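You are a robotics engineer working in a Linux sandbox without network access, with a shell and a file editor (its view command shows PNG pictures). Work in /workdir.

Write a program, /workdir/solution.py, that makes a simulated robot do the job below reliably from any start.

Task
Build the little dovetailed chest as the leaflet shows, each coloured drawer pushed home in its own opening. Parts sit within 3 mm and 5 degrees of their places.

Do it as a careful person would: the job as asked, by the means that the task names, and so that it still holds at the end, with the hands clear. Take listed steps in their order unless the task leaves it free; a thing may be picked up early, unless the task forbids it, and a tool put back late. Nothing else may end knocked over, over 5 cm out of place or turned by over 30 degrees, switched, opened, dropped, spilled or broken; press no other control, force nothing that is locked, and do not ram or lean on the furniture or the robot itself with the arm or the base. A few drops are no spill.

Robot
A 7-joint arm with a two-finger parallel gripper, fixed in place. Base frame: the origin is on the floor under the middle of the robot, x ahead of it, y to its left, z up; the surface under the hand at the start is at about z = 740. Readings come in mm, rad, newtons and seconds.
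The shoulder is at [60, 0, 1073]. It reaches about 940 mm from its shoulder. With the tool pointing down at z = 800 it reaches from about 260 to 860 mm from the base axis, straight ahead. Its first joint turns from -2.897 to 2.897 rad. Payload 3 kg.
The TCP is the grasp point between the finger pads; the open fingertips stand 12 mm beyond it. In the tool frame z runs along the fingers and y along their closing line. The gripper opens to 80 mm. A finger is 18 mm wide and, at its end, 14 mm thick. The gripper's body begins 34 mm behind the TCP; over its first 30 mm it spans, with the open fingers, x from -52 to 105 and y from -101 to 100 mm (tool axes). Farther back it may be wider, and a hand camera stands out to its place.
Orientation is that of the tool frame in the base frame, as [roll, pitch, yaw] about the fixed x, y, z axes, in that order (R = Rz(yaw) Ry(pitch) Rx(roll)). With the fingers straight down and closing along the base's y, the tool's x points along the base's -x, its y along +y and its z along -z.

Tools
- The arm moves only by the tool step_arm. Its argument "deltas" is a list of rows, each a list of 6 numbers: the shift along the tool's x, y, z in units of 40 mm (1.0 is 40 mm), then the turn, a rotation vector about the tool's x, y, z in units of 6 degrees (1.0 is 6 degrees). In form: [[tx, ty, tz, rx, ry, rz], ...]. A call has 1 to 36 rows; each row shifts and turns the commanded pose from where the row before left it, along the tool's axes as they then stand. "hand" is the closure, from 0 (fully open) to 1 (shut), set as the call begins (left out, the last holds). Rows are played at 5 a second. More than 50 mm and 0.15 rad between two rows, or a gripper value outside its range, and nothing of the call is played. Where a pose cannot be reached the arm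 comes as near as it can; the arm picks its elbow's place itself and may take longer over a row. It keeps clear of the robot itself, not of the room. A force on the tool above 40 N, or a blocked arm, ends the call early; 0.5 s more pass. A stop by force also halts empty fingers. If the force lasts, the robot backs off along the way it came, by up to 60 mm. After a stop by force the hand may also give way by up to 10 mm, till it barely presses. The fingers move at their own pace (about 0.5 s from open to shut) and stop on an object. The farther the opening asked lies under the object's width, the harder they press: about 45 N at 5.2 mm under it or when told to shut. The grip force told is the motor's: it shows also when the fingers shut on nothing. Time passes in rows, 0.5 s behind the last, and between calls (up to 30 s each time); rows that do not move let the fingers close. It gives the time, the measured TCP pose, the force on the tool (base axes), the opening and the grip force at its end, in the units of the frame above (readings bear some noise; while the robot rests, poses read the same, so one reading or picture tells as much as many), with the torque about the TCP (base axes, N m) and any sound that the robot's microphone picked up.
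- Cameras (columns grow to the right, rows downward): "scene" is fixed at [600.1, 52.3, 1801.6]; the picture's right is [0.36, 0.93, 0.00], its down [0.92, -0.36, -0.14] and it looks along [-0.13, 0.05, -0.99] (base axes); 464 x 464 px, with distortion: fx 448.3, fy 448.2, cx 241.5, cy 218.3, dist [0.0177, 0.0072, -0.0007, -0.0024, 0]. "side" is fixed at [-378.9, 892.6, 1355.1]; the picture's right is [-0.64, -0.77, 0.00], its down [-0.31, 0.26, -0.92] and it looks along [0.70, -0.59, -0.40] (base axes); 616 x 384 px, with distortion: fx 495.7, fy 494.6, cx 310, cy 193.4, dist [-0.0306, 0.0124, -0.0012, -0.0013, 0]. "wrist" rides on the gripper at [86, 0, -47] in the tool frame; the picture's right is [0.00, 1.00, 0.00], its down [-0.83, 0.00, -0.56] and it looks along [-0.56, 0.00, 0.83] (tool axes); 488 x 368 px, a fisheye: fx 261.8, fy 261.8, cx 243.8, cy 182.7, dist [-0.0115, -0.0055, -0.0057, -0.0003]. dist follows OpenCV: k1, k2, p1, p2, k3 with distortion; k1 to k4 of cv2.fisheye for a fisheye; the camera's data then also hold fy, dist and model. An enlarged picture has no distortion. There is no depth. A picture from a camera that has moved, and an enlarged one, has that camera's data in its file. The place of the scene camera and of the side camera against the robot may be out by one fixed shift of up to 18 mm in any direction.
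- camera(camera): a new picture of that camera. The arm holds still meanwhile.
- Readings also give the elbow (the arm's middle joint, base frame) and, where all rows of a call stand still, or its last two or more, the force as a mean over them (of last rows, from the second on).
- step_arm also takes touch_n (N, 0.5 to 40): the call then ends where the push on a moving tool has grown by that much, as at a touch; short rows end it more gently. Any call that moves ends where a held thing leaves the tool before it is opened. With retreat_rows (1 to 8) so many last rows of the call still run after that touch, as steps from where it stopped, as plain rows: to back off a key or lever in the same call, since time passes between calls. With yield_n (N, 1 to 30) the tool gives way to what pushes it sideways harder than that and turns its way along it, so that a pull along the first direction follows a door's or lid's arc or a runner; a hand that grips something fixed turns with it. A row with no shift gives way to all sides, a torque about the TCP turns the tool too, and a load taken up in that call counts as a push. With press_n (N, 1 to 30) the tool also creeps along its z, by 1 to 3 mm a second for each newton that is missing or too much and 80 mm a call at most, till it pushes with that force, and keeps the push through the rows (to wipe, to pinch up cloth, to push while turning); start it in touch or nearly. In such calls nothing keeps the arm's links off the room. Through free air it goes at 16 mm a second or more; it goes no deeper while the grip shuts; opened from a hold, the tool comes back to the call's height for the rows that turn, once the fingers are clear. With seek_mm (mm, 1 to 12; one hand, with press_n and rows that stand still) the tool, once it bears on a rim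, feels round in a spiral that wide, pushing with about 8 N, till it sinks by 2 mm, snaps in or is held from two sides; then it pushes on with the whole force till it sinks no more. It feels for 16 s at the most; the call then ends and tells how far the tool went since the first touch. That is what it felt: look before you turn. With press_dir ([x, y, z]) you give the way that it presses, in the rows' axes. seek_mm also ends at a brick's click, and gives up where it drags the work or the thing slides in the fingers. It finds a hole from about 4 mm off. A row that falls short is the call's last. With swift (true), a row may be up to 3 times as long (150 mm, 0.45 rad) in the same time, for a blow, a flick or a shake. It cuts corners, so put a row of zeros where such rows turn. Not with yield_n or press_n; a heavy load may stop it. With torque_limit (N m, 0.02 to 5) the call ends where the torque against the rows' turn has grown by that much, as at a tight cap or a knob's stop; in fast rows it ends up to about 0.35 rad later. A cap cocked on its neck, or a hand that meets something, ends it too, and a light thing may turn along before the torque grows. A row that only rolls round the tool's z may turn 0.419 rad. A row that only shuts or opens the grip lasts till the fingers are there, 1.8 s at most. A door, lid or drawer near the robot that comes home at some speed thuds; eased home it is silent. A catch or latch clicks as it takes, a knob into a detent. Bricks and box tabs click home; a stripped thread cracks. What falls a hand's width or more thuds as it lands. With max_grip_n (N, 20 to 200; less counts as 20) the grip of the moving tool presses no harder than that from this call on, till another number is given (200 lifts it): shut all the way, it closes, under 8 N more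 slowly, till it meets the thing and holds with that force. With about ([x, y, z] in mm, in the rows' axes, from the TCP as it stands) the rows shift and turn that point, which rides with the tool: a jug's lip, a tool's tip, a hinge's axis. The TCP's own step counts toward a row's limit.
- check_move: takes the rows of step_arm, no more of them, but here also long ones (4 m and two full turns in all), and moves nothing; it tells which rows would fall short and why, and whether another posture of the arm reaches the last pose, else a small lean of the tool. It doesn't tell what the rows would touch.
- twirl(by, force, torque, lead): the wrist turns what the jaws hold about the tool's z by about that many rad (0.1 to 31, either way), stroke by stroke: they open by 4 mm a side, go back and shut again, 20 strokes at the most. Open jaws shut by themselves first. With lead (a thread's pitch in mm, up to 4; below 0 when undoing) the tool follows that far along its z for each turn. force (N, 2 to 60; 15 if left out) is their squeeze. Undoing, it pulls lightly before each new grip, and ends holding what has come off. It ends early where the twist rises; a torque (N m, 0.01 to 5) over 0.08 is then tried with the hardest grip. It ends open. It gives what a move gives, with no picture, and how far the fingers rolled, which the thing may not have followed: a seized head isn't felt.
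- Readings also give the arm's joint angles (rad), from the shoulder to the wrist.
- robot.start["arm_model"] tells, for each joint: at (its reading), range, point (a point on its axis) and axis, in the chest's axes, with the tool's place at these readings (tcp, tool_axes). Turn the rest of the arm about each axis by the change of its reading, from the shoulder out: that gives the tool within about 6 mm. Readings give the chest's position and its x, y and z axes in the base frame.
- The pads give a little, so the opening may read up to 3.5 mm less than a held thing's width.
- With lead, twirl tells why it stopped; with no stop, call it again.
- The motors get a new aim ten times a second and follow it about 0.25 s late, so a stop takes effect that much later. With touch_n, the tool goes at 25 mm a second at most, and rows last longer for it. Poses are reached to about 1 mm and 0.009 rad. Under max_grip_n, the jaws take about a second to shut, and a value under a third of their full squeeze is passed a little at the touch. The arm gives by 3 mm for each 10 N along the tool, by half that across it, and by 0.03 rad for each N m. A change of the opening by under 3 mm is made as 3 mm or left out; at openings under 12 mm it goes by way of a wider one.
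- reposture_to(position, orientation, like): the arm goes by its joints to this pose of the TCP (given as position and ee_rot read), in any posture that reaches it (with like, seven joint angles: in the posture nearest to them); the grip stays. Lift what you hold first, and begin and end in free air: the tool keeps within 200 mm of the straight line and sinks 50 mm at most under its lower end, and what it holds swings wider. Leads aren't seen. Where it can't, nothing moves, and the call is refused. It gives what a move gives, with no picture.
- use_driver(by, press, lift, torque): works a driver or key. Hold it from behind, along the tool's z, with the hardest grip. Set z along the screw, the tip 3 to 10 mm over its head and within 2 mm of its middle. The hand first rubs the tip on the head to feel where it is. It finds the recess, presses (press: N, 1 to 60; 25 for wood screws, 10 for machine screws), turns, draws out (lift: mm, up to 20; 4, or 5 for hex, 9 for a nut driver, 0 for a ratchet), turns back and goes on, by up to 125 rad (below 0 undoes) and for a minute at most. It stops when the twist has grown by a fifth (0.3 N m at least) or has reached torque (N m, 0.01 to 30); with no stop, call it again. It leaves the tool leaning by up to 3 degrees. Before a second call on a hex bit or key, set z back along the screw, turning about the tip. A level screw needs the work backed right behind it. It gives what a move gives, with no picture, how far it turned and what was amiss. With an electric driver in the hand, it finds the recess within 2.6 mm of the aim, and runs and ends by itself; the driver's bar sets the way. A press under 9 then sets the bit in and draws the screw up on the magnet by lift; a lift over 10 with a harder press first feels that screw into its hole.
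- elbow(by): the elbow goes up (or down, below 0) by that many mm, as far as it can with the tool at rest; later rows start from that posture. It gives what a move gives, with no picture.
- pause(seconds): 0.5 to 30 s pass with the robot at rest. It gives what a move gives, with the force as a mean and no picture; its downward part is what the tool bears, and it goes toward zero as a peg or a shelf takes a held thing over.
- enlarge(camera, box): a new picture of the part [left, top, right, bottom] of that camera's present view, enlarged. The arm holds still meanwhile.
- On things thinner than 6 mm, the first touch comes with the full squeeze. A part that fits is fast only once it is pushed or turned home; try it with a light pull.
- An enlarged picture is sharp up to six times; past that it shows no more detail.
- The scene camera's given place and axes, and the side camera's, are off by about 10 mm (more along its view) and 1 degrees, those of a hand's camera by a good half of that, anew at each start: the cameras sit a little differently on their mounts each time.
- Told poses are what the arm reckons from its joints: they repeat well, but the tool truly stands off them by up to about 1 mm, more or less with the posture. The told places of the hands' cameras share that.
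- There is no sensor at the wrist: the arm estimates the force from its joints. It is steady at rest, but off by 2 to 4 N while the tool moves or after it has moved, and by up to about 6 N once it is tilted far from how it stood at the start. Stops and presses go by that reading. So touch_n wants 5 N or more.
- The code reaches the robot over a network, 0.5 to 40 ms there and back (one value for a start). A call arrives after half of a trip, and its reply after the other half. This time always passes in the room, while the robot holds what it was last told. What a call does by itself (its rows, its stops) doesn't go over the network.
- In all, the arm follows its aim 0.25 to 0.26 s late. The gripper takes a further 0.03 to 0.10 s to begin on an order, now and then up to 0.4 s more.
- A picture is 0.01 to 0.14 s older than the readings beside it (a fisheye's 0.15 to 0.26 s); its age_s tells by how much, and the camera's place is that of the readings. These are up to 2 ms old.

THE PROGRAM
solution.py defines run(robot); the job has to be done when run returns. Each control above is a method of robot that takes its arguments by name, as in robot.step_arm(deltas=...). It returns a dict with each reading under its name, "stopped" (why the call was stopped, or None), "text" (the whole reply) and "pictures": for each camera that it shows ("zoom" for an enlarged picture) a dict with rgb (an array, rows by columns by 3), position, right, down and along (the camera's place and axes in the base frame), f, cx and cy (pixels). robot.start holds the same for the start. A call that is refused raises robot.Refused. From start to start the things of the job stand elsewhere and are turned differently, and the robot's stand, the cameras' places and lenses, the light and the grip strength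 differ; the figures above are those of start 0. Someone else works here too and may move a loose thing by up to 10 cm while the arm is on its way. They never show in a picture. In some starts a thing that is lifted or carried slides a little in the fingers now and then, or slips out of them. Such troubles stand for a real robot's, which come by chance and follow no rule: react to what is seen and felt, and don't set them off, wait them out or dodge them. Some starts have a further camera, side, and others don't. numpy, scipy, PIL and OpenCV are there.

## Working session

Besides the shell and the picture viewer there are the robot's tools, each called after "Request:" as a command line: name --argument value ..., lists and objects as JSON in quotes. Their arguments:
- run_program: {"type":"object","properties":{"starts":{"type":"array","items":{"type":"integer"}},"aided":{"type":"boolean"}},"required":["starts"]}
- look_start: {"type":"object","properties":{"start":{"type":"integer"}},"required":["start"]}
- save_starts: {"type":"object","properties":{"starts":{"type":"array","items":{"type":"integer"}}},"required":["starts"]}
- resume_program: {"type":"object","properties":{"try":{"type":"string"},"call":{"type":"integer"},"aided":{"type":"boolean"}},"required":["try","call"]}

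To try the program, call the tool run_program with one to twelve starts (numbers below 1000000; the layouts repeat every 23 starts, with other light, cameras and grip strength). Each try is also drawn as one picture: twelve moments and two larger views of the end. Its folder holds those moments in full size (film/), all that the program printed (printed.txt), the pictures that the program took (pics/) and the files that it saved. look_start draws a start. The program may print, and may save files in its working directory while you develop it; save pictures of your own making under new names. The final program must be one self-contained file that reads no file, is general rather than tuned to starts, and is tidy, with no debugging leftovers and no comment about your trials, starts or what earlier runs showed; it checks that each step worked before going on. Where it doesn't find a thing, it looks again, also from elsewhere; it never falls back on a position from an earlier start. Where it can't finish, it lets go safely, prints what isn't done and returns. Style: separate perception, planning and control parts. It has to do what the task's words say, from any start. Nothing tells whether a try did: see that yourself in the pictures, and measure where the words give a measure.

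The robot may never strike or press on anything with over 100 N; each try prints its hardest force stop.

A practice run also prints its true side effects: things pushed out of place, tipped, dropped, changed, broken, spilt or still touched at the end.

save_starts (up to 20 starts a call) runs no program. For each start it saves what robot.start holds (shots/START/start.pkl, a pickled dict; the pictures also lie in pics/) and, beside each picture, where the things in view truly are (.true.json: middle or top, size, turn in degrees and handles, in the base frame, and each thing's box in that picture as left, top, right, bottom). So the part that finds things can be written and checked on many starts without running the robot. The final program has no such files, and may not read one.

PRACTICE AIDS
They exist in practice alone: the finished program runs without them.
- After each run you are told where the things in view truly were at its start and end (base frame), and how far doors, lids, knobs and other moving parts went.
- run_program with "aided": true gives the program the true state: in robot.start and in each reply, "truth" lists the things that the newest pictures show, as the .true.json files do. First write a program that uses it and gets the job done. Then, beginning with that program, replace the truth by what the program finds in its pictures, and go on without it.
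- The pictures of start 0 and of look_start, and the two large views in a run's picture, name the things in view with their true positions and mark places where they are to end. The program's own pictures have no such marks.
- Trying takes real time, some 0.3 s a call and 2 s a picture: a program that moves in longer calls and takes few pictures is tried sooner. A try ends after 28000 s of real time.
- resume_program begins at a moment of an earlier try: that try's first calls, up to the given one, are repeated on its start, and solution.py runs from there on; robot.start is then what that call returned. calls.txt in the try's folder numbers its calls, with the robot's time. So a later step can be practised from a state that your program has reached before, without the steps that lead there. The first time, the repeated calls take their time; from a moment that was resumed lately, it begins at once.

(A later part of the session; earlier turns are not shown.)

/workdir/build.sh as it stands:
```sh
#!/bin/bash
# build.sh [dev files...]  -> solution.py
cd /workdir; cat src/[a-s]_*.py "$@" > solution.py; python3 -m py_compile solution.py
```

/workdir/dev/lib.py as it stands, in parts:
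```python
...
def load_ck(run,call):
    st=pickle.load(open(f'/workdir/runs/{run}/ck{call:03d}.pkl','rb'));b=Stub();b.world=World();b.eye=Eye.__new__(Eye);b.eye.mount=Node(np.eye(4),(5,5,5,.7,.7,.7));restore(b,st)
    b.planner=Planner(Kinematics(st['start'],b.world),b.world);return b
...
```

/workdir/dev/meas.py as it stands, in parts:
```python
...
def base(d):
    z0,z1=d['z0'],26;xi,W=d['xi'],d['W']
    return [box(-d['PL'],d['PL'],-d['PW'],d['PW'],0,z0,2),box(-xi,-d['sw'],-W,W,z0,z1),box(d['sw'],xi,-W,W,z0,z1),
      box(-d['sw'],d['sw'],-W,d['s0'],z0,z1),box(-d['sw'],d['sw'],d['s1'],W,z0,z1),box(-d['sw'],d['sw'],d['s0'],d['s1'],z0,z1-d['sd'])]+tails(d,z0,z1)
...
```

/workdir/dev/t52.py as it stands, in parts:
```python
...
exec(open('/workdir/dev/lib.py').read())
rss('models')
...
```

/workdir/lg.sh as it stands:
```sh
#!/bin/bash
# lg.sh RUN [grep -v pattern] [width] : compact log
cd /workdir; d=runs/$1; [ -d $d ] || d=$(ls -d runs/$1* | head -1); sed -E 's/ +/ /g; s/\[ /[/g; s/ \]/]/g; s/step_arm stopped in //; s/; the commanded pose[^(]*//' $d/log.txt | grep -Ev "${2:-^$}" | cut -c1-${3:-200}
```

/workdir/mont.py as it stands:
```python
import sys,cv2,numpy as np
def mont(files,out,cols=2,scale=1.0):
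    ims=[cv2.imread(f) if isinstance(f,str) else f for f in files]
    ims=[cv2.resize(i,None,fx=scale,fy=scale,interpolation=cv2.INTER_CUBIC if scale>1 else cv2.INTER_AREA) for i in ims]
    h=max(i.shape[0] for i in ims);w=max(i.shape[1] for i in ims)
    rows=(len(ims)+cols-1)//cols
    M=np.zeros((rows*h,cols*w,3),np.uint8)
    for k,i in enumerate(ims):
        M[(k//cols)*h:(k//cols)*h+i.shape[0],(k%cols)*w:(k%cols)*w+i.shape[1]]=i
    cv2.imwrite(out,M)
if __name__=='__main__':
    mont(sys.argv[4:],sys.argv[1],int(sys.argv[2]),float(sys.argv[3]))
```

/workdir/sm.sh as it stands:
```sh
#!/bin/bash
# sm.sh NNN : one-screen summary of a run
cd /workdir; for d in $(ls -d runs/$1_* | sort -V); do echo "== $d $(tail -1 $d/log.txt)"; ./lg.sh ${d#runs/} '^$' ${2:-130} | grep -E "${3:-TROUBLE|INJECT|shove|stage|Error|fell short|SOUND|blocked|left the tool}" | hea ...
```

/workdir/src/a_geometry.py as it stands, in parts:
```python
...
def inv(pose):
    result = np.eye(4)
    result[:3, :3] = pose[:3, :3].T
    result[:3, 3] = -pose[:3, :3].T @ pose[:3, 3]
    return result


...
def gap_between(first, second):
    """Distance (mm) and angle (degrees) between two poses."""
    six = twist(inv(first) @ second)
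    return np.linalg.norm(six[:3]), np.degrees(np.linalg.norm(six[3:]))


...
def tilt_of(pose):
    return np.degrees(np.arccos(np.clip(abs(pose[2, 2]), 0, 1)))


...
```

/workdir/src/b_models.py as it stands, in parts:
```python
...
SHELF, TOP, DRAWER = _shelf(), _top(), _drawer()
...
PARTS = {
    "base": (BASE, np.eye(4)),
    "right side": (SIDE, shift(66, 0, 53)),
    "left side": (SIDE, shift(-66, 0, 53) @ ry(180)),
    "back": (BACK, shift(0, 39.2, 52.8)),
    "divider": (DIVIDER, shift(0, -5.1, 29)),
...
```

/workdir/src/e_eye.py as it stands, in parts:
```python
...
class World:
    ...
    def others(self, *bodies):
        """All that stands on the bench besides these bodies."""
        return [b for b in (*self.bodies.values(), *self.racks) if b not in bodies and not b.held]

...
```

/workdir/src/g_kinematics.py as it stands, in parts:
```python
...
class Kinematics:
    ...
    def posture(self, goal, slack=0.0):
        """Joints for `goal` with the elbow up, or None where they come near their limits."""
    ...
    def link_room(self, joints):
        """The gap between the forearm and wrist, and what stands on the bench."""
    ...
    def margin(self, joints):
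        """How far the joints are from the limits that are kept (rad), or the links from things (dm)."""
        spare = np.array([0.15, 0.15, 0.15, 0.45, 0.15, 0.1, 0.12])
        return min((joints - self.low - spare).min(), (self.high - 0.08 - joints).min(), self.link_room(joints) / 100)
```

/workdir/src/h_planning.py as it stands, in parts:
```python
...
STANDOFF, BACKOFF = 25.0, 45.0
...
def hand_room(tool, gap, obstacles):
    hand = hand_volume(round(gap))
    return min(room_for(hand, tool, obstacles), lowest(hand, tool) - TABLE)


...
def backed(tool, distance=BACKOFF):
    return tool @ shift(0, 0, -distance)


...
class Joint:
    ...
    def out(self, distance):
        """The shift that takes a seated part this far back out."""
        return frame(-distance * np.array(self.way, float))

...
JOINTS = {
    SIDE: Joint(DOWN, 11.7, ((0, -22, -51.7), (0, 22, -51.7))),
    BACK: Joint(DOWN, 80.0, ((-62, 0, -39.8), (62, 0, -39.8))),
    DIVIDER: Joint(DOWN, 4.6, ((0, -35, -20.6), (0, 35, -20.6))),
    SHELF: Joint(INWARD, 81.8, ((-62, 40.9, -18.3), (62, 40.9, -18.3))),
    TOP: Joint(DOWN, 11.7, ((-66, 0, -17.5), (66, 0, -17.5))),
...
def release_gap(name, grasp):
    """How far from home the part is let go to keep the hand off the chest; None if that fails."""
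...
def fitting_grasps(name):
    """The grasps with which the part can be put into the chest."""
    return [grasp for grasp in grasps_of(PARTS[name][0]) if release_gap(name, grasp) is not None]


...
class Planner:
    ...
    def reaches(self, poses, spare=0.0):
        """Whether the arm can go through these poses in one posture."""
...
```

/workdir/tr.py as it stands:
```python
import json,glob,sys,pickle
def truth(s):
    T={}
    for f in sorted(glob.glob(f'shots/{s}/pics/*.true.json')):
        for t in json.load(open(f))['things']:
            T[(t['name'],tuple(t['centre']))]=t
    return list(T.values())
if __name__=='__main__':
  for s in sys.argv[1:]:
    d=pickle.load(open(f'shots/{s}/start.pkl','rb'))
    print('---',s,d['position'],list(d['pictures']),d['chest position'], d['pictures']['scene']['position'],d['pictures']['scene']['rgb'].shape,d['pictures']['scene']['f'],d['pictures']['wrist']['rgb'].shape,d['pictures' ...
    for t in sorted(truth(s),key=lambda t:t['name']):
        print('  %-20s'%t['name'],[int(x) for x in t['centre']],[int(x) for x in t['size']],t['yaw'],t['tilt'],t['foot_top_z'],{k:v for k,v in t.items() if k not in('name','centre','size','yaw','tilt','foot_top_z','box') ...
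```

Request:
run_program --starts '[1019,2203,3571,4812,15077,26340,77123,138456,290871,413009,655432,987650]'

```text
start 1019: the program ran to its end; ended at 733 s after 481 calls; force stops 0; side effects: none; picture: runs/044_start1019/film.png
truly, at the start (base frame, mm): chest base middle [639.0, 139.0, 753.0], turned -104.0 degrees; chest side middle [628.0, 507.0, 803.0], turned 92.0 degrees; chest side middle [630.0, 443.0, 803.0], turned -88.0 degrees; chest back panel middle [537.0, 455.0, 791.0], turned -88.0 degrees; chest divider middle [454.0, 332.0, 772.0], turned -88.0 degrees; chest shelf middle [425.0, 519.0, 772.0], turned 95.0 degrees; chest top middle [603.0, 344.0, 768.0], turned 2.0 degrees; red brad drawer middle [604.0, -240.0, 769.0], turned -80.0 degrees; yellow brad drawer middle [457.0, -74.0, 769.0], turned 168.0 degrees; blue brad drawer middle [460.0, -219.0, 769.0], turned -137.0 degrees; green brad drawer middle [648.0, -130.0, 769.0], turned -41.0 degrees; carcase board middle [541.0, 410.0, 751.0], turned -88.0 degrees
truly, at the end (base frame, mm): chest base middle [609.0, 140.0, 753.0], turned -16.0 degrees; chest side middle [546.0, 158.0, 806.0], turned 164.0 degrees; chest side middle [673.0, 122.0, 806.0], turned -15.0 degrees; chest back panel middle [620.0, 178.0, 806.0], turned 164.0 degrees; chest divider middle [608.0, 135.0, 782.0], turned 164.0 degrees; chest shelf middle [608.0, 136.0, 824.0], turned -16.0 degrees; chest top middle [610.0, 140.0, 863.0], turned 164.0 degrees; red brad drawer middle [576.0, 138.0, 784.0], turned -16.0 degrees; yellow brad drawer middle [637.0, 120.0, 784.0], turned -16.0 degrees; blue brad drawer middle [575.0, 138.0, 827.0], turned -16.0 degrees; green brad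 drawer middle [636.0, 121.0, 827.0], turned -16.0 degrees; chest leaflet middle [840.0, 90.0, 873.0], turned -91.0 degrees; drawer board middle [540.0, -146.0, 745.0], turned -106.0 degrees; carcase board middle [541.0, 410.0, 751.0], turned -88.0 degrees
The chest is built and its drawers are home.

start 2203: the program ran to its end; ended at 694 s after 458 calls; force stops 0; side effects: none; picture: runs/044_start2203/film.png
truly, at the start (base frame, mm): chest base middle [428.0, 504.0, 753.0], turned -9.0 degrees; chest side middle [202.0, 789.0, 803.0], turned 119.0 degrees; chest side middle [234.0, 733.0, 803.0], turned -61.0 degrees; chest back panel middle [146.0, 701.0, 791.0], turned -61.0 degrees; chest divider middle [128.0, 553.0, 772.0], turned -61.0 degrees; chest shelf middle [40.0, 699.0, 772.0], turned 84.0 degrees; chest top middle [284.0, 644.0, 768.0], turned 25.0 degrees; red brad drawer middle [616.0, 283.0, 769.0], turned -45.0 degrees; yellow brad drawer middle [398.0, 261.0, 769.0], turned -28.0 degrees; blue brad drawer middle [536.0, 108.0, 767.0], turned -146.0 degrees; green brad drawer middle [504.0, 314.0, 769.0], turned 69.0 degrees; drawer board middle [532.0, 274.0, 745.0], turned -45.0 degrees
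truly, at the end (base frame, mm): chest base middle [429.0, 504.0, 753.0], turned 65.0 degrees; chest side middle [400.0, 444.0, 806.0], turned -115.0 degrees; chest side middle [456.0, 564.0, 806.0], turned 65.0 degrees; chest back panel middle [393.0, 521.0, 806.0], turned -115.0 degrees; chest divider middle [433.0, 502.0, 782.0], turned -115.0 degrees; chest shelf middle [432.0, 501.0, 824.0], turned 65.0 degrees; chest top middle [428.0, 504.0, 864.0], turned 65.0 degrees; red brad drawer middle [425.0, 470.0, 784.0], turned 65.0 degrees; yellow brad drawer middle [452.0, 527.0, 784.0], turned 65.0 degrees; blue brad drawer middle [425.0, 469.0, 827.0], turned 65.0 degrees; green brad drawer middle [452.0, 527.0, 827.0], turned 65.0 degrees; chest leaflet middle [588.0, 728.0, 873.0], turned -44.0 degrees; drawer board middle [532.0, 274.0, 745.0], turned -45.0 degrees; carcase board middle [170.0, 663.0, 751.0], turned -61.0 degrees
The chest is built and its drawers are home.

start 3571: the program ran to its end; ended at 760 s after 492 calls; force stops 0; side effects: none; picture: runs/044_start3571/film.png
truly, at the start (base frame, mm): chest base middle [650.0, 104.0, 753.0], turned -12.0 degrees; chest side middle [620.0, 536.0, 803.0], turned 95.0 degrees; chest side middle [625.0, 473.0, 803.0], turned -85.0 degrees; chest back panel middle [533.0, 480.0, 791.0], turned -85.0 degrees; chest divider middle [455.0, 353.0, 772.0], turned -85.0 degrees; chest shelf middle [421.0, 491.0, 772.0], turned -94.0 degrees; chest top middle [655.0, 365.0, 768.0], turned -72.0 degrees; red brad drawer middle [659.0, -177.0, 769.0], turned -141.0 degrees; yellow brad drawer middle [398.0, -85.0, 769.0], turned 154.0 degrees; blue brad drawer middle [436.0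, -206.0, 769.0], turned -92.0 degrees; green brad drawer middle [590.0, -46.0, 769.0], turned -137.0 degrees; drawer board middle [522.0, -122.0, 745.0], turned -82.0 degrees
truly, at the end (base frame, mm): chest base middle [530.0, 192.0, 753.0], turned -12.0 degrees; chest side middle [465.0, 206.0, 806.0], turned 168.0 degrees; chest side middle [595.0, 178.0, 806.0], turned -12.0 degrees; chest back panel middle [538.0, 230.0, 806.0], turned 168.0 degrees; chest divider middle [529.0, 187.0, 782.0], turned 168.0 degrees; chest shelf middle [529.0, 187.0, 824.0], turned 168.0 degrees; chest top middle [530.0, 192.0, 864.0], turned 168.0 degrees; red brad drawer middle [497.0, 187.0, 784.0], turned -12.0 degrees; yellow brad drawer middle [558.0, 174.0, 784.0], turned -12.0 degrees; blue brad drawer middle [497.0, 187.0, 827.0], turned -12.0 degrees; green brad drawer middle [558.0, 174.0, 827.0], turned -12.0 degrees; drawer board middle [522.0, -122.0, 745.0], turned -82.0 degrees; chest leaflet middle [860.0, 81.0, 873.0], turned -92.0 degrees; carcase board middle [538.0, 435.0, 751.0], turned -85.0 degrees
The chest is built and its drawers are home.

start 4812: the program ran to its end; ended at 1059 s after 599 calls; force stops 0; side effects: none; picture: runs/044_start4812/film.png
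truly, at the start (base frame, mm): chest base middle [417.0, 553.0, 753.0], turned -48.0 degrees; chest side middle [216.0, 840.0, 803.0], turned 118.0 degrees; chest side middle [246.0, 783.0, 803.0], turned -62.0 degrees; chest back panel middle [158.0, 753.0, 791.0], turned -62.0 degrees; chest divider middle [138.0, 606.0, 772.0], turned -62.0 degrees; chest shelf middle [81.0, 711.0, 772.0], turned -62.0 degrees; chest top middle [266.0, 683.0, 768.0], turned 28.0 degrees; red brad drawer middle [623.0, 345.0, 769.0], turned -164.0 degrees; yellow brad drawer middle [381.0, 282.0, 766.0], turned -153.0 degrees; blue brad drawer middle [515.0, 167.0, 767.0], turned -69.0 degrees; green brad drawer middle [510.0, 442.0, 769.0], turned -18.0 degrees
truly, at the end (base frame, mm): chest base middle [418.0, 582.0, 753.0], turned -108.0 degrees; chest side middle [439.0, 645.0, 806.0], turned 72.0 degrees; chest side middle [398.0, 519.0, 806.0], turned -108.0 degrees; chest back panel middle [456.0, 570.0, 806.0], turned 72.0 degrees; chest divider middle [414.0, 583.0, 782.0], turned 72.0 degrees; chest shelf middle [414.0, 583.0, 824.0], turned 72.0 degrees; chest top middle [419.0, 582.0, 864.0], turned -108.0 degrees; red brad drawer middle [417.0, 616.0, 784.0], turned -108.0 degrees; yellow brad drawer middle [398.0, 556.0, 784.0], turned -108.0 degrees; blue brad drawer middle [418.0, 616.0, 827.0], turned -108.0 degrees; green brad drawer middle [398.0, 555.0, 827.0], turned -108.0 degrees; carcase board middle [181.0, 714.0, 751.0], turned -62.0 degrees; chest leaflet middle [572.0, 768.0, 873.0], turned -43.0 degrees; drawer board middle [532.0, 344.0, 745.0], turned -45.0 degrees
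The chest is built and its drawers are home.

start 15077: the program ran to its end; ended at 1314 s after 740 calls; force stops 0; side effects: none; picture: runs/044_start15077/film.png
truly, at the start (base frame, mm): chest base middle [422.0, 607.0, 753.0], turned -96.0 degrees; chest side middle [171.0, 849.0, 803.0], turned 138.0 degrees; chest side middle [219.0, 806.0, 803.0], turned -42.0 degrees; chest back panel middle [147.0, 748.0, 791.0], turned -42.0 degrees; chest divider middle [178.0, 602.0, 772.0], turned -42.0 degrees; chest shelf middle [67.0, 661.0, 772.0], turned -45.0 degrees; chest top middle [272.0, 719.0, 768.0], turned 48.0 degrees; red brad drawer middle [667.0, 374.0, 769.0], turned -10.0 degrees; yellow brad drawer middle [477.0, 308.0, 769.0], turned 163.0 degrees; blue brad drawer middle [612.0, 257.0, 769.0], turned -69.0 degrees; green brad drawer middle [569.0, 516.0, 767.0], turned 31.0 degrees; drawer board middle [546.0, 355.0, 745.0], turned -33.0 degrees
truly, at the end (base frame, mm): chest base middle [419.0, 605.0, 753.0], turned -110.0 degrees; chest side middle [442.0, 667.0, 806.0], turned 70.0 degrees; chest side middle [396.0, 543.0, 806.0], turned -111.0 degrees; chest back panel middle [456.0, 592.0, 806.0], turned 70.0 degrees; chest divider middle [414.0, 607.0, 782.0], turned 69.0 degrees; chest shelf middle [415.0, 607.0, 824.0], turned 70.0 degrees; chest top middle [419.0, 605.0, 863.0], turned -111.0 degrees; red brad drawer middle [230.0, 666.0, 769.0], turned 39.0 degrees; yellow brad drawer middle [477.0, 308.0, 769.0], turned 163.0 degrees; blue brad drawer middle [612.0, 257.0, 769.0], turned -69.0 degrees; green brad drawer middle [569.0, 516.0, 767.0], turned 31.0 degrees; carcase board middle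 [182.0, 719.0, 751.0], turned -42.0 degrees; chest leaflet middle [566.0, 830.0, 873.0], turned -44.0 degrees
Gave up: the red has slid in the fingers. Not done: red, yellow, blue, green.

start 26340: the program ran to its end; ended at 1129 s after 637 calls; force stops 0; side effects: none; picture: runs/044_start26340/film.png
truly, at the start (base frame, mm): chest base middle [417.0, 553.0, 753.0], turned -48.0 degrees; chest side middle [216.0, 840.0, 803.0], turned 118.0 degrees; chest side middle [247.0, 783.0, 803.0], turned -62.0 degrees; chest back panel middle [158.0, 753.0, 791.0], turned -62.0 degrees; chest divider middle [138.0, 605.0, 772.0], turned -62.0 degrees; chest shelf middle [81.0, 711.0, 772.0], turned -62.0 degrees; chest top middle [267.0, 683.0, 768.0], turned 28.0 degrees; red brad drawer middle [623.0, 345.0, 769.0], turned -164.0 degrees; yellow brad drawer middle [381.0, 282.0, 766.0], turned -153.0 degrees; blue brad drawer middle [515.0, 167.0, 767.0], turned -69.0 degrees; green brad drawer middle [510.0, 442.0, 769.0], turned -18.0 degrees; drawer board middle [532.0, 344.0, 745.0], turned -45.0 degrees
truly, at the end (base frame, mm): chest base middle [421.0, 581.0, 753.0], turned -108.0 degrees; chest side middle [441.0, 644.0, 806.0], turned 72.0 degrees; chest side middle [400.0, 517.0, 806.0], turned -108.0 degrees; chest back panel middle [458.0, 569.0, 806.0], turned 72.0 degrees; chest divider middle [416.0, 582.0, 782.0], turned 72.0 degrees; chest shelf middle [417.0, 583.0, 824.0], turned -108.0 degrees; chest top middle [421.0, 580.0, 863.0], turned -108.0 degrees; red brad drawer middle [420.0, 614.0, 784.0], turned -108.0 degrees; yellow brad drawer middle [400.0, 555.0, 784.0], turned -108.0 degrees; blue brad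 drawer middle [420.0, 615.0, 827.0], turned -108.0 degrees; green brad drawer middle [400.0, 555.0, 827.0], turned -108.0 degrees; carcase board middle [182.0, 714.0, 751.0], turned -62.0 degrees; chest leaflet middle [573.0, 767.0, 873.0], turned -43.0 degrees; drawer board middle [532.0, 344.0, 745.0], turned -45.0 degrees
The chest is built and its drawers are home.

start 77123: the program ran to its end; ended at 709 s after 461 calls; force stops 0; side effects: none; picture: runs/044_start77123/film.png
truly, at the start (base frame, mm): chest base middle [291.0, 436.0, 753.0], turned 39.0 degrees; chest side middle [56.0, 795.0, 803.0], turned 141.0 degrees; chest side middle [106.0, 754.0, 803.0], turned -39.0 degrees; chest back panel middle [36.0, 693.0, 791.0], turned -39.0 degrees; chest divider middle [73.0, 548.0, 772.0], turned -39.0 degrees; chest shelf middle [-61.0, 633.0, 772.0], turned -90.0 degrees; chest top middle [219.0, 692.0, 768.0], turned -145.0 degrees; red brad drawer middle [599.0, 282.0, 766.0], turned -172.0 degrees; yellow brad drawer middle [360.0, 268.0, 769.0], turned 104.0 degrees; blue brad drawer middle [506.0, 161.0, 769.0], turned -25.0 degrees; green brad drawer middle [465.0, 409.0, 769.0], turned -157.0 degrees; carcase board middle [72.0, 666.0, 751.0], turned -39.0 degrees
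truly, at the end (base frame, mm): chest base middle [291.0, 438.0, 753.0], turned 144.0 degrees; chest side middle [344.0, 398.0, 806.0], turned -36.0 degrees; chest side middle [237.0, 476.0, 806.0], turned 144.0 degrees; chest back panel middle [267.0, 406.0, 806.0], turned -36.0 degrees; chest divider middle [294.0, 442.0, 782.0], turned -36.0 degrees; chest shelf middle [293.0, 441.0, 824.0], turned -36.0 degrees; chest top middle [290.0, 438.0, 863.0], turned -36.0 degrees; red brad drawer middle [323.0, 428.0, 784.0], turned 144.0 degrees; yellow brad drawer middle [272.0, 466.0, 784.0], turned 144.0 degrees; blue brad drawer middle [323.0, 428.0, 827.0], turned 144.0 degrees; green brad drawer middle [272.0, 465.0, 827.0], turned 144.0 degrees; chest leaflet middle [541.0, 676.0, 873.0], turned -48.0 degrees; drawer board middle [470.0, 292.0, 745.0], turned -25.0 degrees; carcase board middle [72.0, 666.0, 751.0], turned -39.0 degrees
The chest is built and its drawers are home.

start 138456: the program ran to its end; ended at 1008 s after 570 calls; force stops 0; side effects: none; picture: runs/044_start138456/film.png
truly, at the start (base frame, mm): chest base middle [576.0, 62.0, 753.0], turned 174.0 degrees; chest side middle [544.0, 453.0, 803.0], turned 99.0 degrees; chest side middle [554.0, 390.0, 803.0], turned -81.0 degrees; chest back panel middle [461.0, 391.0, 791.0], turned -81.0 degrees; chest divider middle [392.0, 259.0, 772.0], turned -81.0 degrees; chest shelf middle [347.0, 469.0, 770.0], turned 8.0 degrees; chest top middle [589.0, 262.0, 768.0], turned -67.0 degrees; red brad drawer middle [603.0, -290.0, 769.0], turned -179.0 degrees; yellow brad drawer middle [329.0, -258.0, 768.0], turned 122.0 degrees; blue brad drawer middle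 [490.0, -244.0, 769.0], turned -63.0 degrees; green brad drawer middle [544.0, -145.0, 769.0], turned -93.0 degrees; drawer board middle [475.0, -193.0, 745.0], turned -93.0 degrees; chest leaflet middle [832.0, 81.0, 873.0], turned -86.0 degrees
truly, at the end (base frame, mm): chest base middle [514.0, 64.0, 753.0], turned 55.0 degrees; chest side middle [476.0, 10.0, 806.0], turned -125.0 degrees; chest side middle [551.0, 119.0, 806.0], turned 55.0 degrees; chest back panel middle [481.0, 87.0, 806.0], turned -125.0 degrees; chest divider middle [518.0, 62.0, 782.0], turned -125.0 degrees; chest shelf middle [517.0, 62.0, 824.0], turned 55.0 degrees; chest top middle [514.0, 65.0, 864.0], turned -125.0 degrees; red brad drawer middle [505.0, 32.0, 784.0], turned 55.0 degrees; yellow brad drawer middle [541.0, 84.0, 784.0], turned 55.0 degrees; blue brad drawer middle [505.0, 32.0, 827.0], turned 55.0 degrees; green brad drawer middle [541.0, 84.0, 827.0], turned 55.0 degrees; chest leaflet middle [832.0, 81.0, 873.0], turned -86.0 degrees; drawer board middle [475.0, -193.0, 745.0], turned -93.0 degrees; carcase board middle [469.0, 347.0, 751.0], turned -81.0 degrees
The chest is built and its drawers are home.

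start 290871: the program ran to its end; ended at 907 s after 504 calls; force stops 0; side effects: none; picture: runs/044_start290871/film.png
truly, at the start (base frame, mm): chest base middle [374.0, 571.0, 753.0], turned -69.0 degrees; chest side middle [108.0, 846.0, 803.0], turned 134.0 degrees; chest side middle [153.0, 800.0, 803.0], turned -46.0 degrees; chest back panel middle [76.0, 747.0, 791.0], turned -46.0 degrees; chest divider middle [97.0, 599.0, 772.0], turned -46.0 degrees; chest shelf middle [-9.0, 693.0, 772.0], turned -45.0 degrees; chest top middle [200.0, 709.0, 768.0], turned 44.0 degrees; red brad drawer middle [578.0, 307.0, 769.0], turned 68.0 degrees; yellow brad drawer middle [406.0, 345.0, 769.0], turned -80.0 degrees; blue brad drawer middle [487.0, 214.0, 769.0], turned -152.0 degrees; green brad drawer middle [522.0, 484.0, 769.0], turned 62.0 degrees
truly, at the end (base frame, mm): chest base middle [346.0, 601.0, 753.0], turned -98.0 degrees; chest side middle [356.0, 667.0, 806.0], turned 82.0 degrees; chest side middle [337.0, 536.0, 806.0], turned -98.0 degrees; chest back panel middle [385.0, 596.0, 806.0], turned 82.0 degrees; chest divider middle [341.0, 602.0, 782.0], turned 82.0 degrees; chest shelf middle [342.0, 603.0, 824.0], turned 82.0 degrees; chest top middle [346.0, 602.0, 864.0], turned -98.0 degrees; red brad drawer middle [339.0, 635.0, 784.0], turned -98.0 degrees; yellow brad drawer middle [330.0, 572.0, 784.0], turned -98.0 degrees; blue brad drawer middle [339.0, 635.0, 827.0], turned -98.0 degrees; green brad drawer middle [330.0, 572.0, 827.0], turned -98.0 degrees; carcase board middle [109.0, 716.0, 751.0], turned -46.0 degrees; chest leaflet middle [591.0, 684.0, 873.0], turned -38.0 degrees; drawer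 board middle [520.0, 340.0, 745.0], turned -33.0 degrees
The chest is built and its drawers are home.

start 413009: the program ran to its end; ended at 752 s after 499 calls; force stops 0; side effects: none; picture: runs/044_start413009/film.png
truly, at the start (base frame, mm): chest base middle [326.0, 575.0, 753.0], turned -141.0 degrees; chest side middle [60.0, 829.0, 803.0], turned 147.0 degrees; chest side middle [113.0, 794.0, 803.0], turned -33.0 degrees; chest back panel middle [50.0, 725.0, 791.0], turned -33.0 degrees; chest divider middle [102.0, 586.0, 772.0], turned -33.0 degrees; chest shelf middle [-21.0, 659.0, 772.0], turned -174.0 degrees; chest top middle [206.0, 708.0, 768.0], turned 139.0 degrees; red brad drawer middle [568.0, 418.0, 769.0], turned 136.0 degrees; yellow brad drawer middle [296.0, 299.0, 765.0], turned 48.0 degrees; blue brad drawer middle [466.0, 324.0, 769.0], turned 148.0 degrees; green brad drawer middle [441.0, 440.0, 769.0], turned 163.0 degrees; carcase board middle [89.0, 702.0, 751.0], turned -33.0 degrees
truly, at the end (base frame, mm): chest base middle [266.0, 481.0, 753.0], turned 175.0 degrees; chest side middle [332.0, 474.0, 806.0], turned -5.0 degrees; chest side middle [200.0, 487.0, 806.0], turned 175.0 degrees; chest back panel middle [262.0, 441.0, 806.0], turned -5.0 degrees; chest divider middle [267.0, 486.0, 782.0], turned -5.0 degrees; chest shelf middle [266.0, 485.0, 824.0], turned -5.0 degrees; chest top middle [266.0, 481.0, 864.0], turned 175.0 degrees; red brad drawer middle [298.0, 489.0, 784.0], turned 175.0 degrees; yellow brad drawer middle [237.0, 495.0, 784.0], turned 175.0 degrees; blue brad drawer middle [298.0, 489.0, 827.0], turned 175.0 degrees; green brad drawer middle [235.0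, 495.0, 827.0], turned 175.0 degrees; carcase board middle [89.0, 702.0, 751.0], turned -33.0 degrees; drawer board middle [472.0, 337.0, 745.0], turned -44.0 degrees; chest leaflet middle [497.0, 793.0, 873.0], turned -45.0 degrees
The chest is built and its drawers are home.

start 655432: the program ran to its end; ended at 754 s after 499 calls; force stops 0; side effects: none; picture: runs/044_start655432/film.png
truly, at the start (base frame, mm): chest base middle [524.0, 181.0, 753.0], turned -25.0 degrees; chest side middle [608.0, 521.0, 803.0], turned 84.0 degrees; chest side middle [602.0, 457.0, 803.0], turned -96.0 degrees; chest back panel middle [512.0, 481.0, 791.0], turned -96.0 degrees; chest divider middle [412.0, 371.0, 772.0], turned -96.0 degrees; chest shelf middle [424.0, 579.0, 771.0], turned -41.0 degrees; chest top middle [562.0, 363.0, 768.0], turned -6.0 degrees; red brad drawer middle [635.0, -110.0, 769.0], turned -101.0 degrees; yellow brad drawer middle [391.0, 13.0, 769.0], turned -173.0 degrees; blue brad drawer middle [393.0, -103.0, 769.0], turned -45.0 degrees; green brad drawer middle [630.0, 3.0, 769.0], turned 50.0 degrees; carcase board middle [509.0, 436.0, 751.0], turned -96.0 degrees; drawer board middle [505.0, -51.0, 745.0], turned -89.0 degrees; chest leaflet middle [870.0, 197.0, 873.0], turned -93.0 degrees
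truly, at the end (base frame, mm): chest base middle [521.0, 153.0, 753.0], turned 95.0 degrees; chest side middle [526.0, 87.0, 806.0], turned -85.0 degrees; chest side middle [515.0, 219.0, 806.0], turned 95.0 degrees; chest back panel middle [482.0, 150.0, 806.0], turned -85.0 degrees; chest divider middle [526.0, 153.0, 782.0], turned -85.0 degrees; chest shelf middle [526.0, 153.0, 824.0], turned -85.0 degrees; chest top middle [521.0, 153.0, 863.0], turned -85.0 degrees; red brad drawer middle [535.0, 123.0, 784.0], turned 95.0 degrees; yellow brad drawer middle [530.0, 185.0, 784.0], turned 95.0 degrees; blue brad drawer middle [535.0, 123.0, 827.0], turned 95.0 degrees; green brad drawer middle [530.0, 185.0, 827.0], turned 95.0 degrees; chest leaflet middle [870.0, 197.0, 873.0], turned -93.0 degrees; carcase board middle [509.0, 436.0, 751.0], turned -96.0 degrees; drawer board middle [505.0, -51.0, 745.0], turned -89.0 degrees
The chest is built and its drawers are home.

start 987650: the program ran to its end; ended at 757 s after 494 calls; force stops 0; side effects: none; picture: runs/044_start987650/film.png
truly, at the start (base frame, mm): chest base middle [639.0, 139.0, 753.0], turned -104.0 degrees; chest side middle [628.0, 507.0, 803.0], turned 92.0 degrees; chest side middle [630.0, 443.0, 803.0], turned -88.0 degrees; chest back panel middle [537.0, 455.0, 791.0], turned -88.0 degrees; chest divider middle [454.0, 332.0, 772.0], turned -88.0 degrees; chest shelf middle [425.0, 519.0, 772.0], turned 95.0 degrees; chest top middle [603.0, 344.0, 768.0], turned 2.0 degrees; red brad drawer middle [604.0, -240.0, 769.0], turned -80.0 degrees; yellow brad drawer middle [457.0, -74.0, 769.0], turned 168.0 degrees; blue brad drawer middle [460.0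, -219.0, 769.0], turned -137.0 degrees; green brad drawer middle [648.0, -130.0, 769.0], turned -41.0 degrees; chest leaflet middle [840.0, 90.0, 873.0], turned -91.0 degrees; carcase board middle [541.0, 410.0, 751.0], turned -88.0 degrees; drawer board middle [540.0, -146.0, 745.0], turned -106.0 degrees
truly, at the end (base frame, mm): chest base middle [641.0, 138.0, 753.0], turned -15.0 degrees; chest side middle [577.0, 155.0, 806.0], turned 165.0 degrees; chest side middle [705.0, 121.0, 806.0], turned -15.0 degrees; chest back panel middle [650.0, 176.0, 806.0], turned 165.0 degrees; chest divider middle [639.0, 133.0, 782.0], turned 165.0 degrees; chest shelf middle [639.0, 134.0, 824.0], turned -15.0 degrees; chest top middle [641.0, 138.0, 864.0], turned -15.0 degrees; red brad drawer middle [607.0, 135.0, 784.0], turned -15.0 degrees; yellow brad drawer middle [669.0, 119.0, 784.0], turned -15.0 degrees; blue brad drawer middle [607.0, 135.0, 827.0], turned -15.0 degrees; green brad drawer middle [668.0, 119.0, 827.0], turned -15.0 degrees; chest leaflet middle [840.0, 90.0, 873.0], turned -91.0 degrees; drawer board middle [540.0, -146.0, 745.0], turned -106.0 degrees; carcase board middle [541.0, 410.0, 751.0], turned -88.0 degrees
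The chest is built and its drawers are home.
```

```bash
cd /workdir && ./build.sh dev/debug.py
```

```text
(no output)
```

Request:
run_program --starts '[15077,4812,26340,138456]'

```text
start 15077: the program ran to its end; ended at 1226 s after 670 calls; force stops 0; side effects: none; picture: runs/045_start15077/film.png
truly, at the start (base frame, mm): chest base middle [422.0, 607.0, 753.0], turned -96.0 degrees; chest side middle [171.0, 849.0, 803.0], turned 138.0 degrees; chest side middle [219.0, 806.0, 803.0], turned -42.0 degrees; chest back panel middle [147.0, 748.0, 791.0], turned -42.0 degrees; chest divider middle [178.0, 602.0, 772.0], turned -42.0 degrees; chest shelf middle [67.0, 661.0, 772.0], turned -45.0 degrees; chest top middle [272.0, 719.0, 768.0], turned 48.0 degrees; red brad drawer middle [667.0, 374.0, 769.0], turned -10.0 degrees; yellow brad drawer middle [477.0, 308.0, 769.0], turned 163.0 degrees; blue brad drawer middle [612.0, 257.0, 769.0], turned -69.0 degrees; green brad drawer middle [569.0, 516.0, 767.0], turned 31.0 degrees; drawer board middle [546.0, 355.0, 745.0], turned -33.0 degrees
truly, at the end (base frame, mm): chest base middle [414.0, 607.0, 753.0], turned -111.0 degrees; chest side middle [438.0, 669.0, 806.0], turned 69.0 degrees; chest side middle [390.0, 546.0, 806.0], turned -111.0 degrees; chest back panel middle [451.0, 594.0, 806.0], turned 69.0 degrees; chest divider middle [409.0, 609.0, 782.0], turned 69.0 degrees; chest shelf middle [410.0, 609.0, 824.0], turned 69.0 degrees; chest top middle [414.0, 607.0, 863.0], turned -111.0 degrees; red brad drawer middle [226.0, 669.0, 769.0], turned 39.0 degrees; yellow brad drawer middle [477.0, 308.0, 769.0], turned 163.0 degrees; blue brad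 drawer middle [612.0, 257.0, 769.0], turned -69.0 degrees; green brad drawer middle [569.0, 516.0, 767.0], turned 31.0 degrees; carcase board middle [182.0, 719.0, 751.0], turned -42.0 degrees; chest leaflet middle [566.0, 830.0, 873.0], turned -44.0 degrees; drawer board middle [546.0, 355.0, 745.0], turned -33.0 degrees
<run_path>.Trouble: the red does not look as it did

start 4812: the program ran to its end; ended at 1139 s after 572 calls; force stops 0; side effects: none; picture: runs/045_start4812/film.png
truly, at the start (base frame, mm): chest base middle [417.0, 553.0, 753.0], turned -48.0 degrees; chest side middle [216.0, 840.0, 803.0], turned 118.0 degrees; chest side middle [246.0, 783.0, 803.0], turned -62.0 degrees; chest back panel middle [158.0, 753.0, 791.0], turned -62.0 degrees; chest divider middle [138.0, 606.0, 772.0], turned -62.0 degrees; chest shelf middle [81.0, 711.0, 772.0], turned -62.0 degrees; chest top middle [266.0, 683.0, 768.0], turned 28.0 degrees; red brad drawer middle [623.0, 345.0, 769.0], turned -164.0 degrees; yellow brad drawer middle [381.0, 282.0, 766.0], turned -153.0 degrees; blue brad drawer middle [515.0, 167.0, 767.0], turned -69.0 degrees; green brad drawer middle [510.0, 442.0, 769.0], turned -18.0 degrees
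truly, at the end (base frame, mm): chest base middle [419.0, 581.0, 753.0], turned -109.0 degrees; chest side middle [441.0, 644.0, 806.0], turned 71.0 degrees; chest side middle [398.0, 518.0, 806.0], turned -108.0 degrees; chest back panel middle [457.0, 568.0, 806.0], turned 71.0 degrees; chest divider middle [415.0, 582.0, 782.0], turned 71.0 degrees; chest shelf middle [415.0, 582.0, 824.0], turned 71.0 degrees; chest top middle [419.0, 581.0, 864.0], turned -109.0 degrees; red brad drawer middle [419.0, 614.0, 784.0], turned -109.0 degrees; yellow brad drawer middle [399.0, 555.0, 784.0], turned -109.0 degrees; blue brad drawer middle [419.0, 615.0, 827.0], turned -109.0 degrees; green brad drawer middle [398.0, 554.0, 827.0], turned -109.0 degrees; carcase board middle [181.0, 714.0, 751.0], turned -62.0 degrees; chest leaflet middle [572.0, 768.0, 873.0], turned -43.0 degrees; drawer board middle [532.0, 344.0, 745.0], turned -45.0 degrees

start 26340: the program ran to its end; ended at 1071 s after 557 calls; force stops 0; side effects: none; picture: runs/045_start26340/film.png
truly, at the start (base frame, mm): chest base middle [417.0, 553.0, 753.0], turned -48.0 degrees; chest side middle [216.0, 840.0, 803.0], turned 118.0 degrees; chest side middle [247.0, 783.0, 803.0], turned -62.0 degrees; chest back panel middle [158.0, 753.0, 791.0], turned -62.0 degrees; chest divider middle [138.0, 605.0, 772.0], turned -62.0 degrees; chest shelf middle [81.0, 711.0, 772.0], turned -62.0 degrees; chest top middle [267.0, 683.0, 768.0], turned 28.0 degrees; red brad drawer middle [623.0, 345.0, 769.0], turned -164.0 degrees; yellow brad drawer middle [381.0, 282.0, 766.0], turned -153.0 degrees; blue brad drawer middle [515.0, 167.0, 767.0], turned -69.0 degrees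; green brad drawer middle [510.0, 442.0, 769.0], turned -18.0 degrees; drawer board middle [532.0, 344.0, 745.0], turned -45.0 degrees
truly, at the end (base frame, mm): chest base middle [421.0, 580.0, 753.0], turned -107.0 degrees; chest side middle [441.0, 644.0, 806.0], turned 72.0 degrees; chest side middle [401.0, 517.0, 806.0], turned -107.0 degrees; chest back panel middle [459.0, 568.0, 806.0], turned 73.0 degrees; chest divider middle [416.0, 582.0, 782.0], turned 73.0 degrees; chest shelf middle [417.0, 582.0, 824.0], turned 73.0 degrees; chest top middle [421.0, 580.0, 863.0], turned -107.0 degrees; red brad drawer middle [420.0, 614.0, 784.0], turned -107.0 degrees; yellow brad drawer middle [401.0, 554.0, 784.0], turned -107.0 degrees; blue brad drawer middle [420.0, 614.0, 827.0], turned -107.0 degrees; green brad drawer middle [401.0, 554.0, 827.0], turned -107.0 degrees; carcase board middle [182.0, 714.0, 751.0], turned -62.0 degrees; chest leaflet middle [573.0, 767.0, 873.0], turned -43.0 degrees; drawer board middle [532.0, 344.0, 745.0], turned -45.0 degrees

start 138456: the program ran to its end; ended at 857 s after 499 calls; force stops 0; side effects: none; picture: runs/045_start138456/film.png
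truly, at the start (base frame, mm): chest base middle [576.0, 62.0, 753.0], turned 174.0 degrees; chest side middle [544.0, 453.0, 803.0], turned 99.0 degrees; chest side middle [554.0, 390.0, 803.0], turned -81.0 degrees; chest back panel middle [461.0, 391.0, 791.0], turned -81.0 degrees; chest divider middle [392.0, 259.0, 772.0], turned -81.0 degrees; chest shelf middle [347.0, 469.0, 770.0], turned 8.0 degrees; chest top middle [589.0, 262.0, 768.0], turned -67.0 degrees; red brad drawer middle [603.0, -290.0, 769.0], turned -179.0 degrees; yellow brad drawer middle [329.0, -258.0, 768.0], turned 122.0 degrees; blue brad drawer middle [490.0, -244.0, 769.0], turned -63.0 degrees; green brad drawer middle [544.0, -145.0, 769.0], turned -93.0 degrees; drawer board middle [475.0, -193.0, 745.0], turned -93.0 degrees; chest leaflet middle [832.0, 81.0, 873.0], turned -86.0 degrees
truly, at the end (base frame, mm): chest base middle [512.0, 66.0, 753.0], turned 54.0 degrees; chest side middle [474.0, 12.0, 806.0], turned -126.0 degrees; chest side middle [551.0, 120.0, 806.0], turned 54.0 degrees; chest back panel middle [480.0, 88.0, 806.0], turned -126.0 degrees; chest divider middle [516.0, 63.0, 782.0], turned -126.0 degrees; chest shelf middle [516.0, 63.0, 824.0], turned 54.0 degrees; chest top middle [512.0, 66.0, 864.0], turned -126.0 degrees; red brad drawer middle [503.0, 34.0, 784.0], turned 54.0 degrees; yellow brad drawer middle [540.0, 85.0, 784.0], turned 54.0 degrees; blue brad drawer middle [504.0, 34.0, 827.0], turned 54.0 degrees; green brad drawer middle [540.0, 85.0, 827.0], turned 54.0 degrees; chest leaflet middle [832.0, 81.0, 873.0], turned -86.0 degrees; drawer board middle [475.0, -193.0, 745.0], turned -93.0 degrees; carcase board middle [469.0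, 347.0, 751.0], turned -81.0 degrees
```

```bash
cd /workdir && cp bak/final_1.py solution.py; ./sm.sh 045 110 'TROUBLE|shove|Error|fell short|blocked|slid \[' 12
```

```text
== runs/045_start4812 [572 1140s] cpu 398.85 MB 278
[381 736s] TROUBLE the part has slipped out of the fingers
[465 930s] TROUBLE the part has slipped out of the fingers
== runs/045_start15077 [670 1226s] cpu 237.17 MB 241
[288 469s] slid [-0.94 0.06 1.45 -0.18 3.75 0.07]
[288 469s] TROUBLE the red has slid in the fingers
[320 532s] slid [0.51 0.01 0.95 -0.04 3.18 -0.02]
[320 532s] TROUBLE the red has slid in the fingers
[344 582s] TROUBLE the red does not look as it did
[405 699s] slid [-0.19 0.03 0.83 -0.01 3.08 -0.12]
[405 699s] TROUBLE the red has slid in the fingers
[437 762s] slid [-0.07 -0.01 1.03 -0.12 3.74 -0.12]
[437 762s] TROUBLE the red has slid in the fingers
[462 814s] TROUBLE the red does not look as it did
[523 931s] slid [-0.12 -0.02 0.97 -0.16 3.93 0.19]
[523 931s] TROUBLE the red has slid in the fingers
== runs/045_start26340 [557 1071s] cpu 352.33 MB 242
[99 223s] TROUBLE the part has slipped out of the fingers
[129 304s] TROUBLE the part has slipped out of the fingers
[254 528s] TROUBLE the shelf does not look as it did
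== runs/045_start138456 [499 858s] cpu 269.40 MB 239
[108 246s] slid [-1.11 0.12 -21.07 -0.27 0.24 -0.01]
[140 277s] TROUBLE the part has slipped out of the fingers
```

```bash
cd /workdir && awk -F'[[ ]' '$2>=275 && $2<=290 || $2>=308 && $2<=365' runs/045_start15077/log.txt | grep -v -E "paint|gone|checkp|check chest" | tr -s ' ' | cut -c1-120; cat > dev/t53.py <<'E'
exec(open('/workdir/dev/lib.py').read())
b=load_ck('045_start15077',288); w=b.world; P=b.planner; K=P.arm; body=w.load
g0=fitting_grasps('red')[0]; g=replace(g0,tool=inv(body.pose))
g0=min(fitting_grasps('red'),key=lambda x:sum(gap_between(x.tool,g.tool)))
obs=w.others(*w.chest); base=w['base'].pose; joint,seat=JOINTS[DRAWER],PARTS['red'][1]
for x in (g0,g):
    short=release_gap('red',x); print(x.tool[:3,3],tilt_of(x.tool),short)
    if short is None: continue
    parts=[base@joint.out(d)@seat for d in np.linspace(joint.depth+STANDOFF,short,3)]
    poses=[p@x.tool for p in parts]; poses.append(backed(poses[-1]))
    print([round(float(hand_room(p,x.opening,obs)),1) for p in poses],P.reaches(poses),[(round(float(K.margin(q)),2),round(float(K.link_room(q)))) for q in (K.posture(p,1.) for p in poses)])
E
python3 dev/t53.py; ls runs/045_start15077/o28* runs/045_start15077/o34*; python3 mont.py v/m.png 3 0.45 runs/045_start15077/o288_watch.jpg runs/045_start15077/o344_hover_red.jpg
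```

```text
[278 450s] locate red (0.68) [666.86 373.52 767.8 0.05 -0.4 -9.31]
[278 450s] grasp red 0.00 [ 0. -23. 11.] 18.00
[281 457s] hover red 0.82 (0.79 0.62)
[284 461s] grip red 56.00 [ 0.8 -0.3 -1.1]
[288 469s] watch 0.85 0.70 [ 412.91 607.23 752.78 -110.88] [ 0.47 -0.05 -1.23 0.18 -3.65 -0.07]
[288 469s] slid [-0.94 0.06 1.45 -0.18 3.75 0.07]
[288 469s] TROUBLE the red has slid in the fingers
[310 512s] locate red (0.70) [224.65 668.95 767.65 0.34 -0.25 39.06]
[310 512s] grasp red 0.00 [ 0. -23. 11.] 18.00
[313 520s] hover red 0.68 (0.83 0.29)
[316 524s] grip red 56.00 [-0.6 1.1 -1.1]
[320 532s] watch 0.82 0.84 [ 412.6 607.38 753.02 -110.99] [ 0.24 -0.01 -1.49 0.04 -3.32 0.02]
[320 532s] slid [ 0.51 0.01 0.95 -0.04 3.18 -0.02]
[320 532s] TROUBLE the red has slid in the fingers
[324 543s] set down [ 0.29 0.01 -1.03 -0.11 -3.1 -0.03]
[327 547s] landed [ 1.3 -1.2 5. ] [-0.13 -0.78 -0.9 -0.1 -0.77 -0.3 ]
[341 575s] locate red (0.69) [224.81 668.96 767.71 0.3 -0.15 39.57]
[341 575s] grasp red 0.00 [ 0. -23. 11.] 18.00
[344 582s] hover red 0.31 (0.46 0.22)
[344 582s] TROUBLE the red does not look as it did
[358 609s] locate red (0.82) [ 224.69 668.79 768.53 60.7 -169.39 0.01]
[358 609s] stage red 56 [ 0. -22. -6.] 30.01 [163.88 667.26 799. -58.13 84.33 -84.33]
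[361 620s] hover red 0.53 (0.44 0.40)
[364 624s] grip red 56.20 [-0.6 -1.6 -1.1]
[  0. -23.  11.] 18.000000000000007 52.0
[28.2, 23.6, 23.5, 40.0] True [(0.13, 160), (0.16, 72), (0.19, 62), (0.19, 212)]
[ -0.06 -21.65   9.91] 14.249861990120623 None
runs/045_start15077/o281_hover_red.jpg
runs/045_start15077/o288_watch.jpg
runs/045_start15077/o341_locate_red.jpg
runs/045_start15077/o344_hover_red.jpg
```

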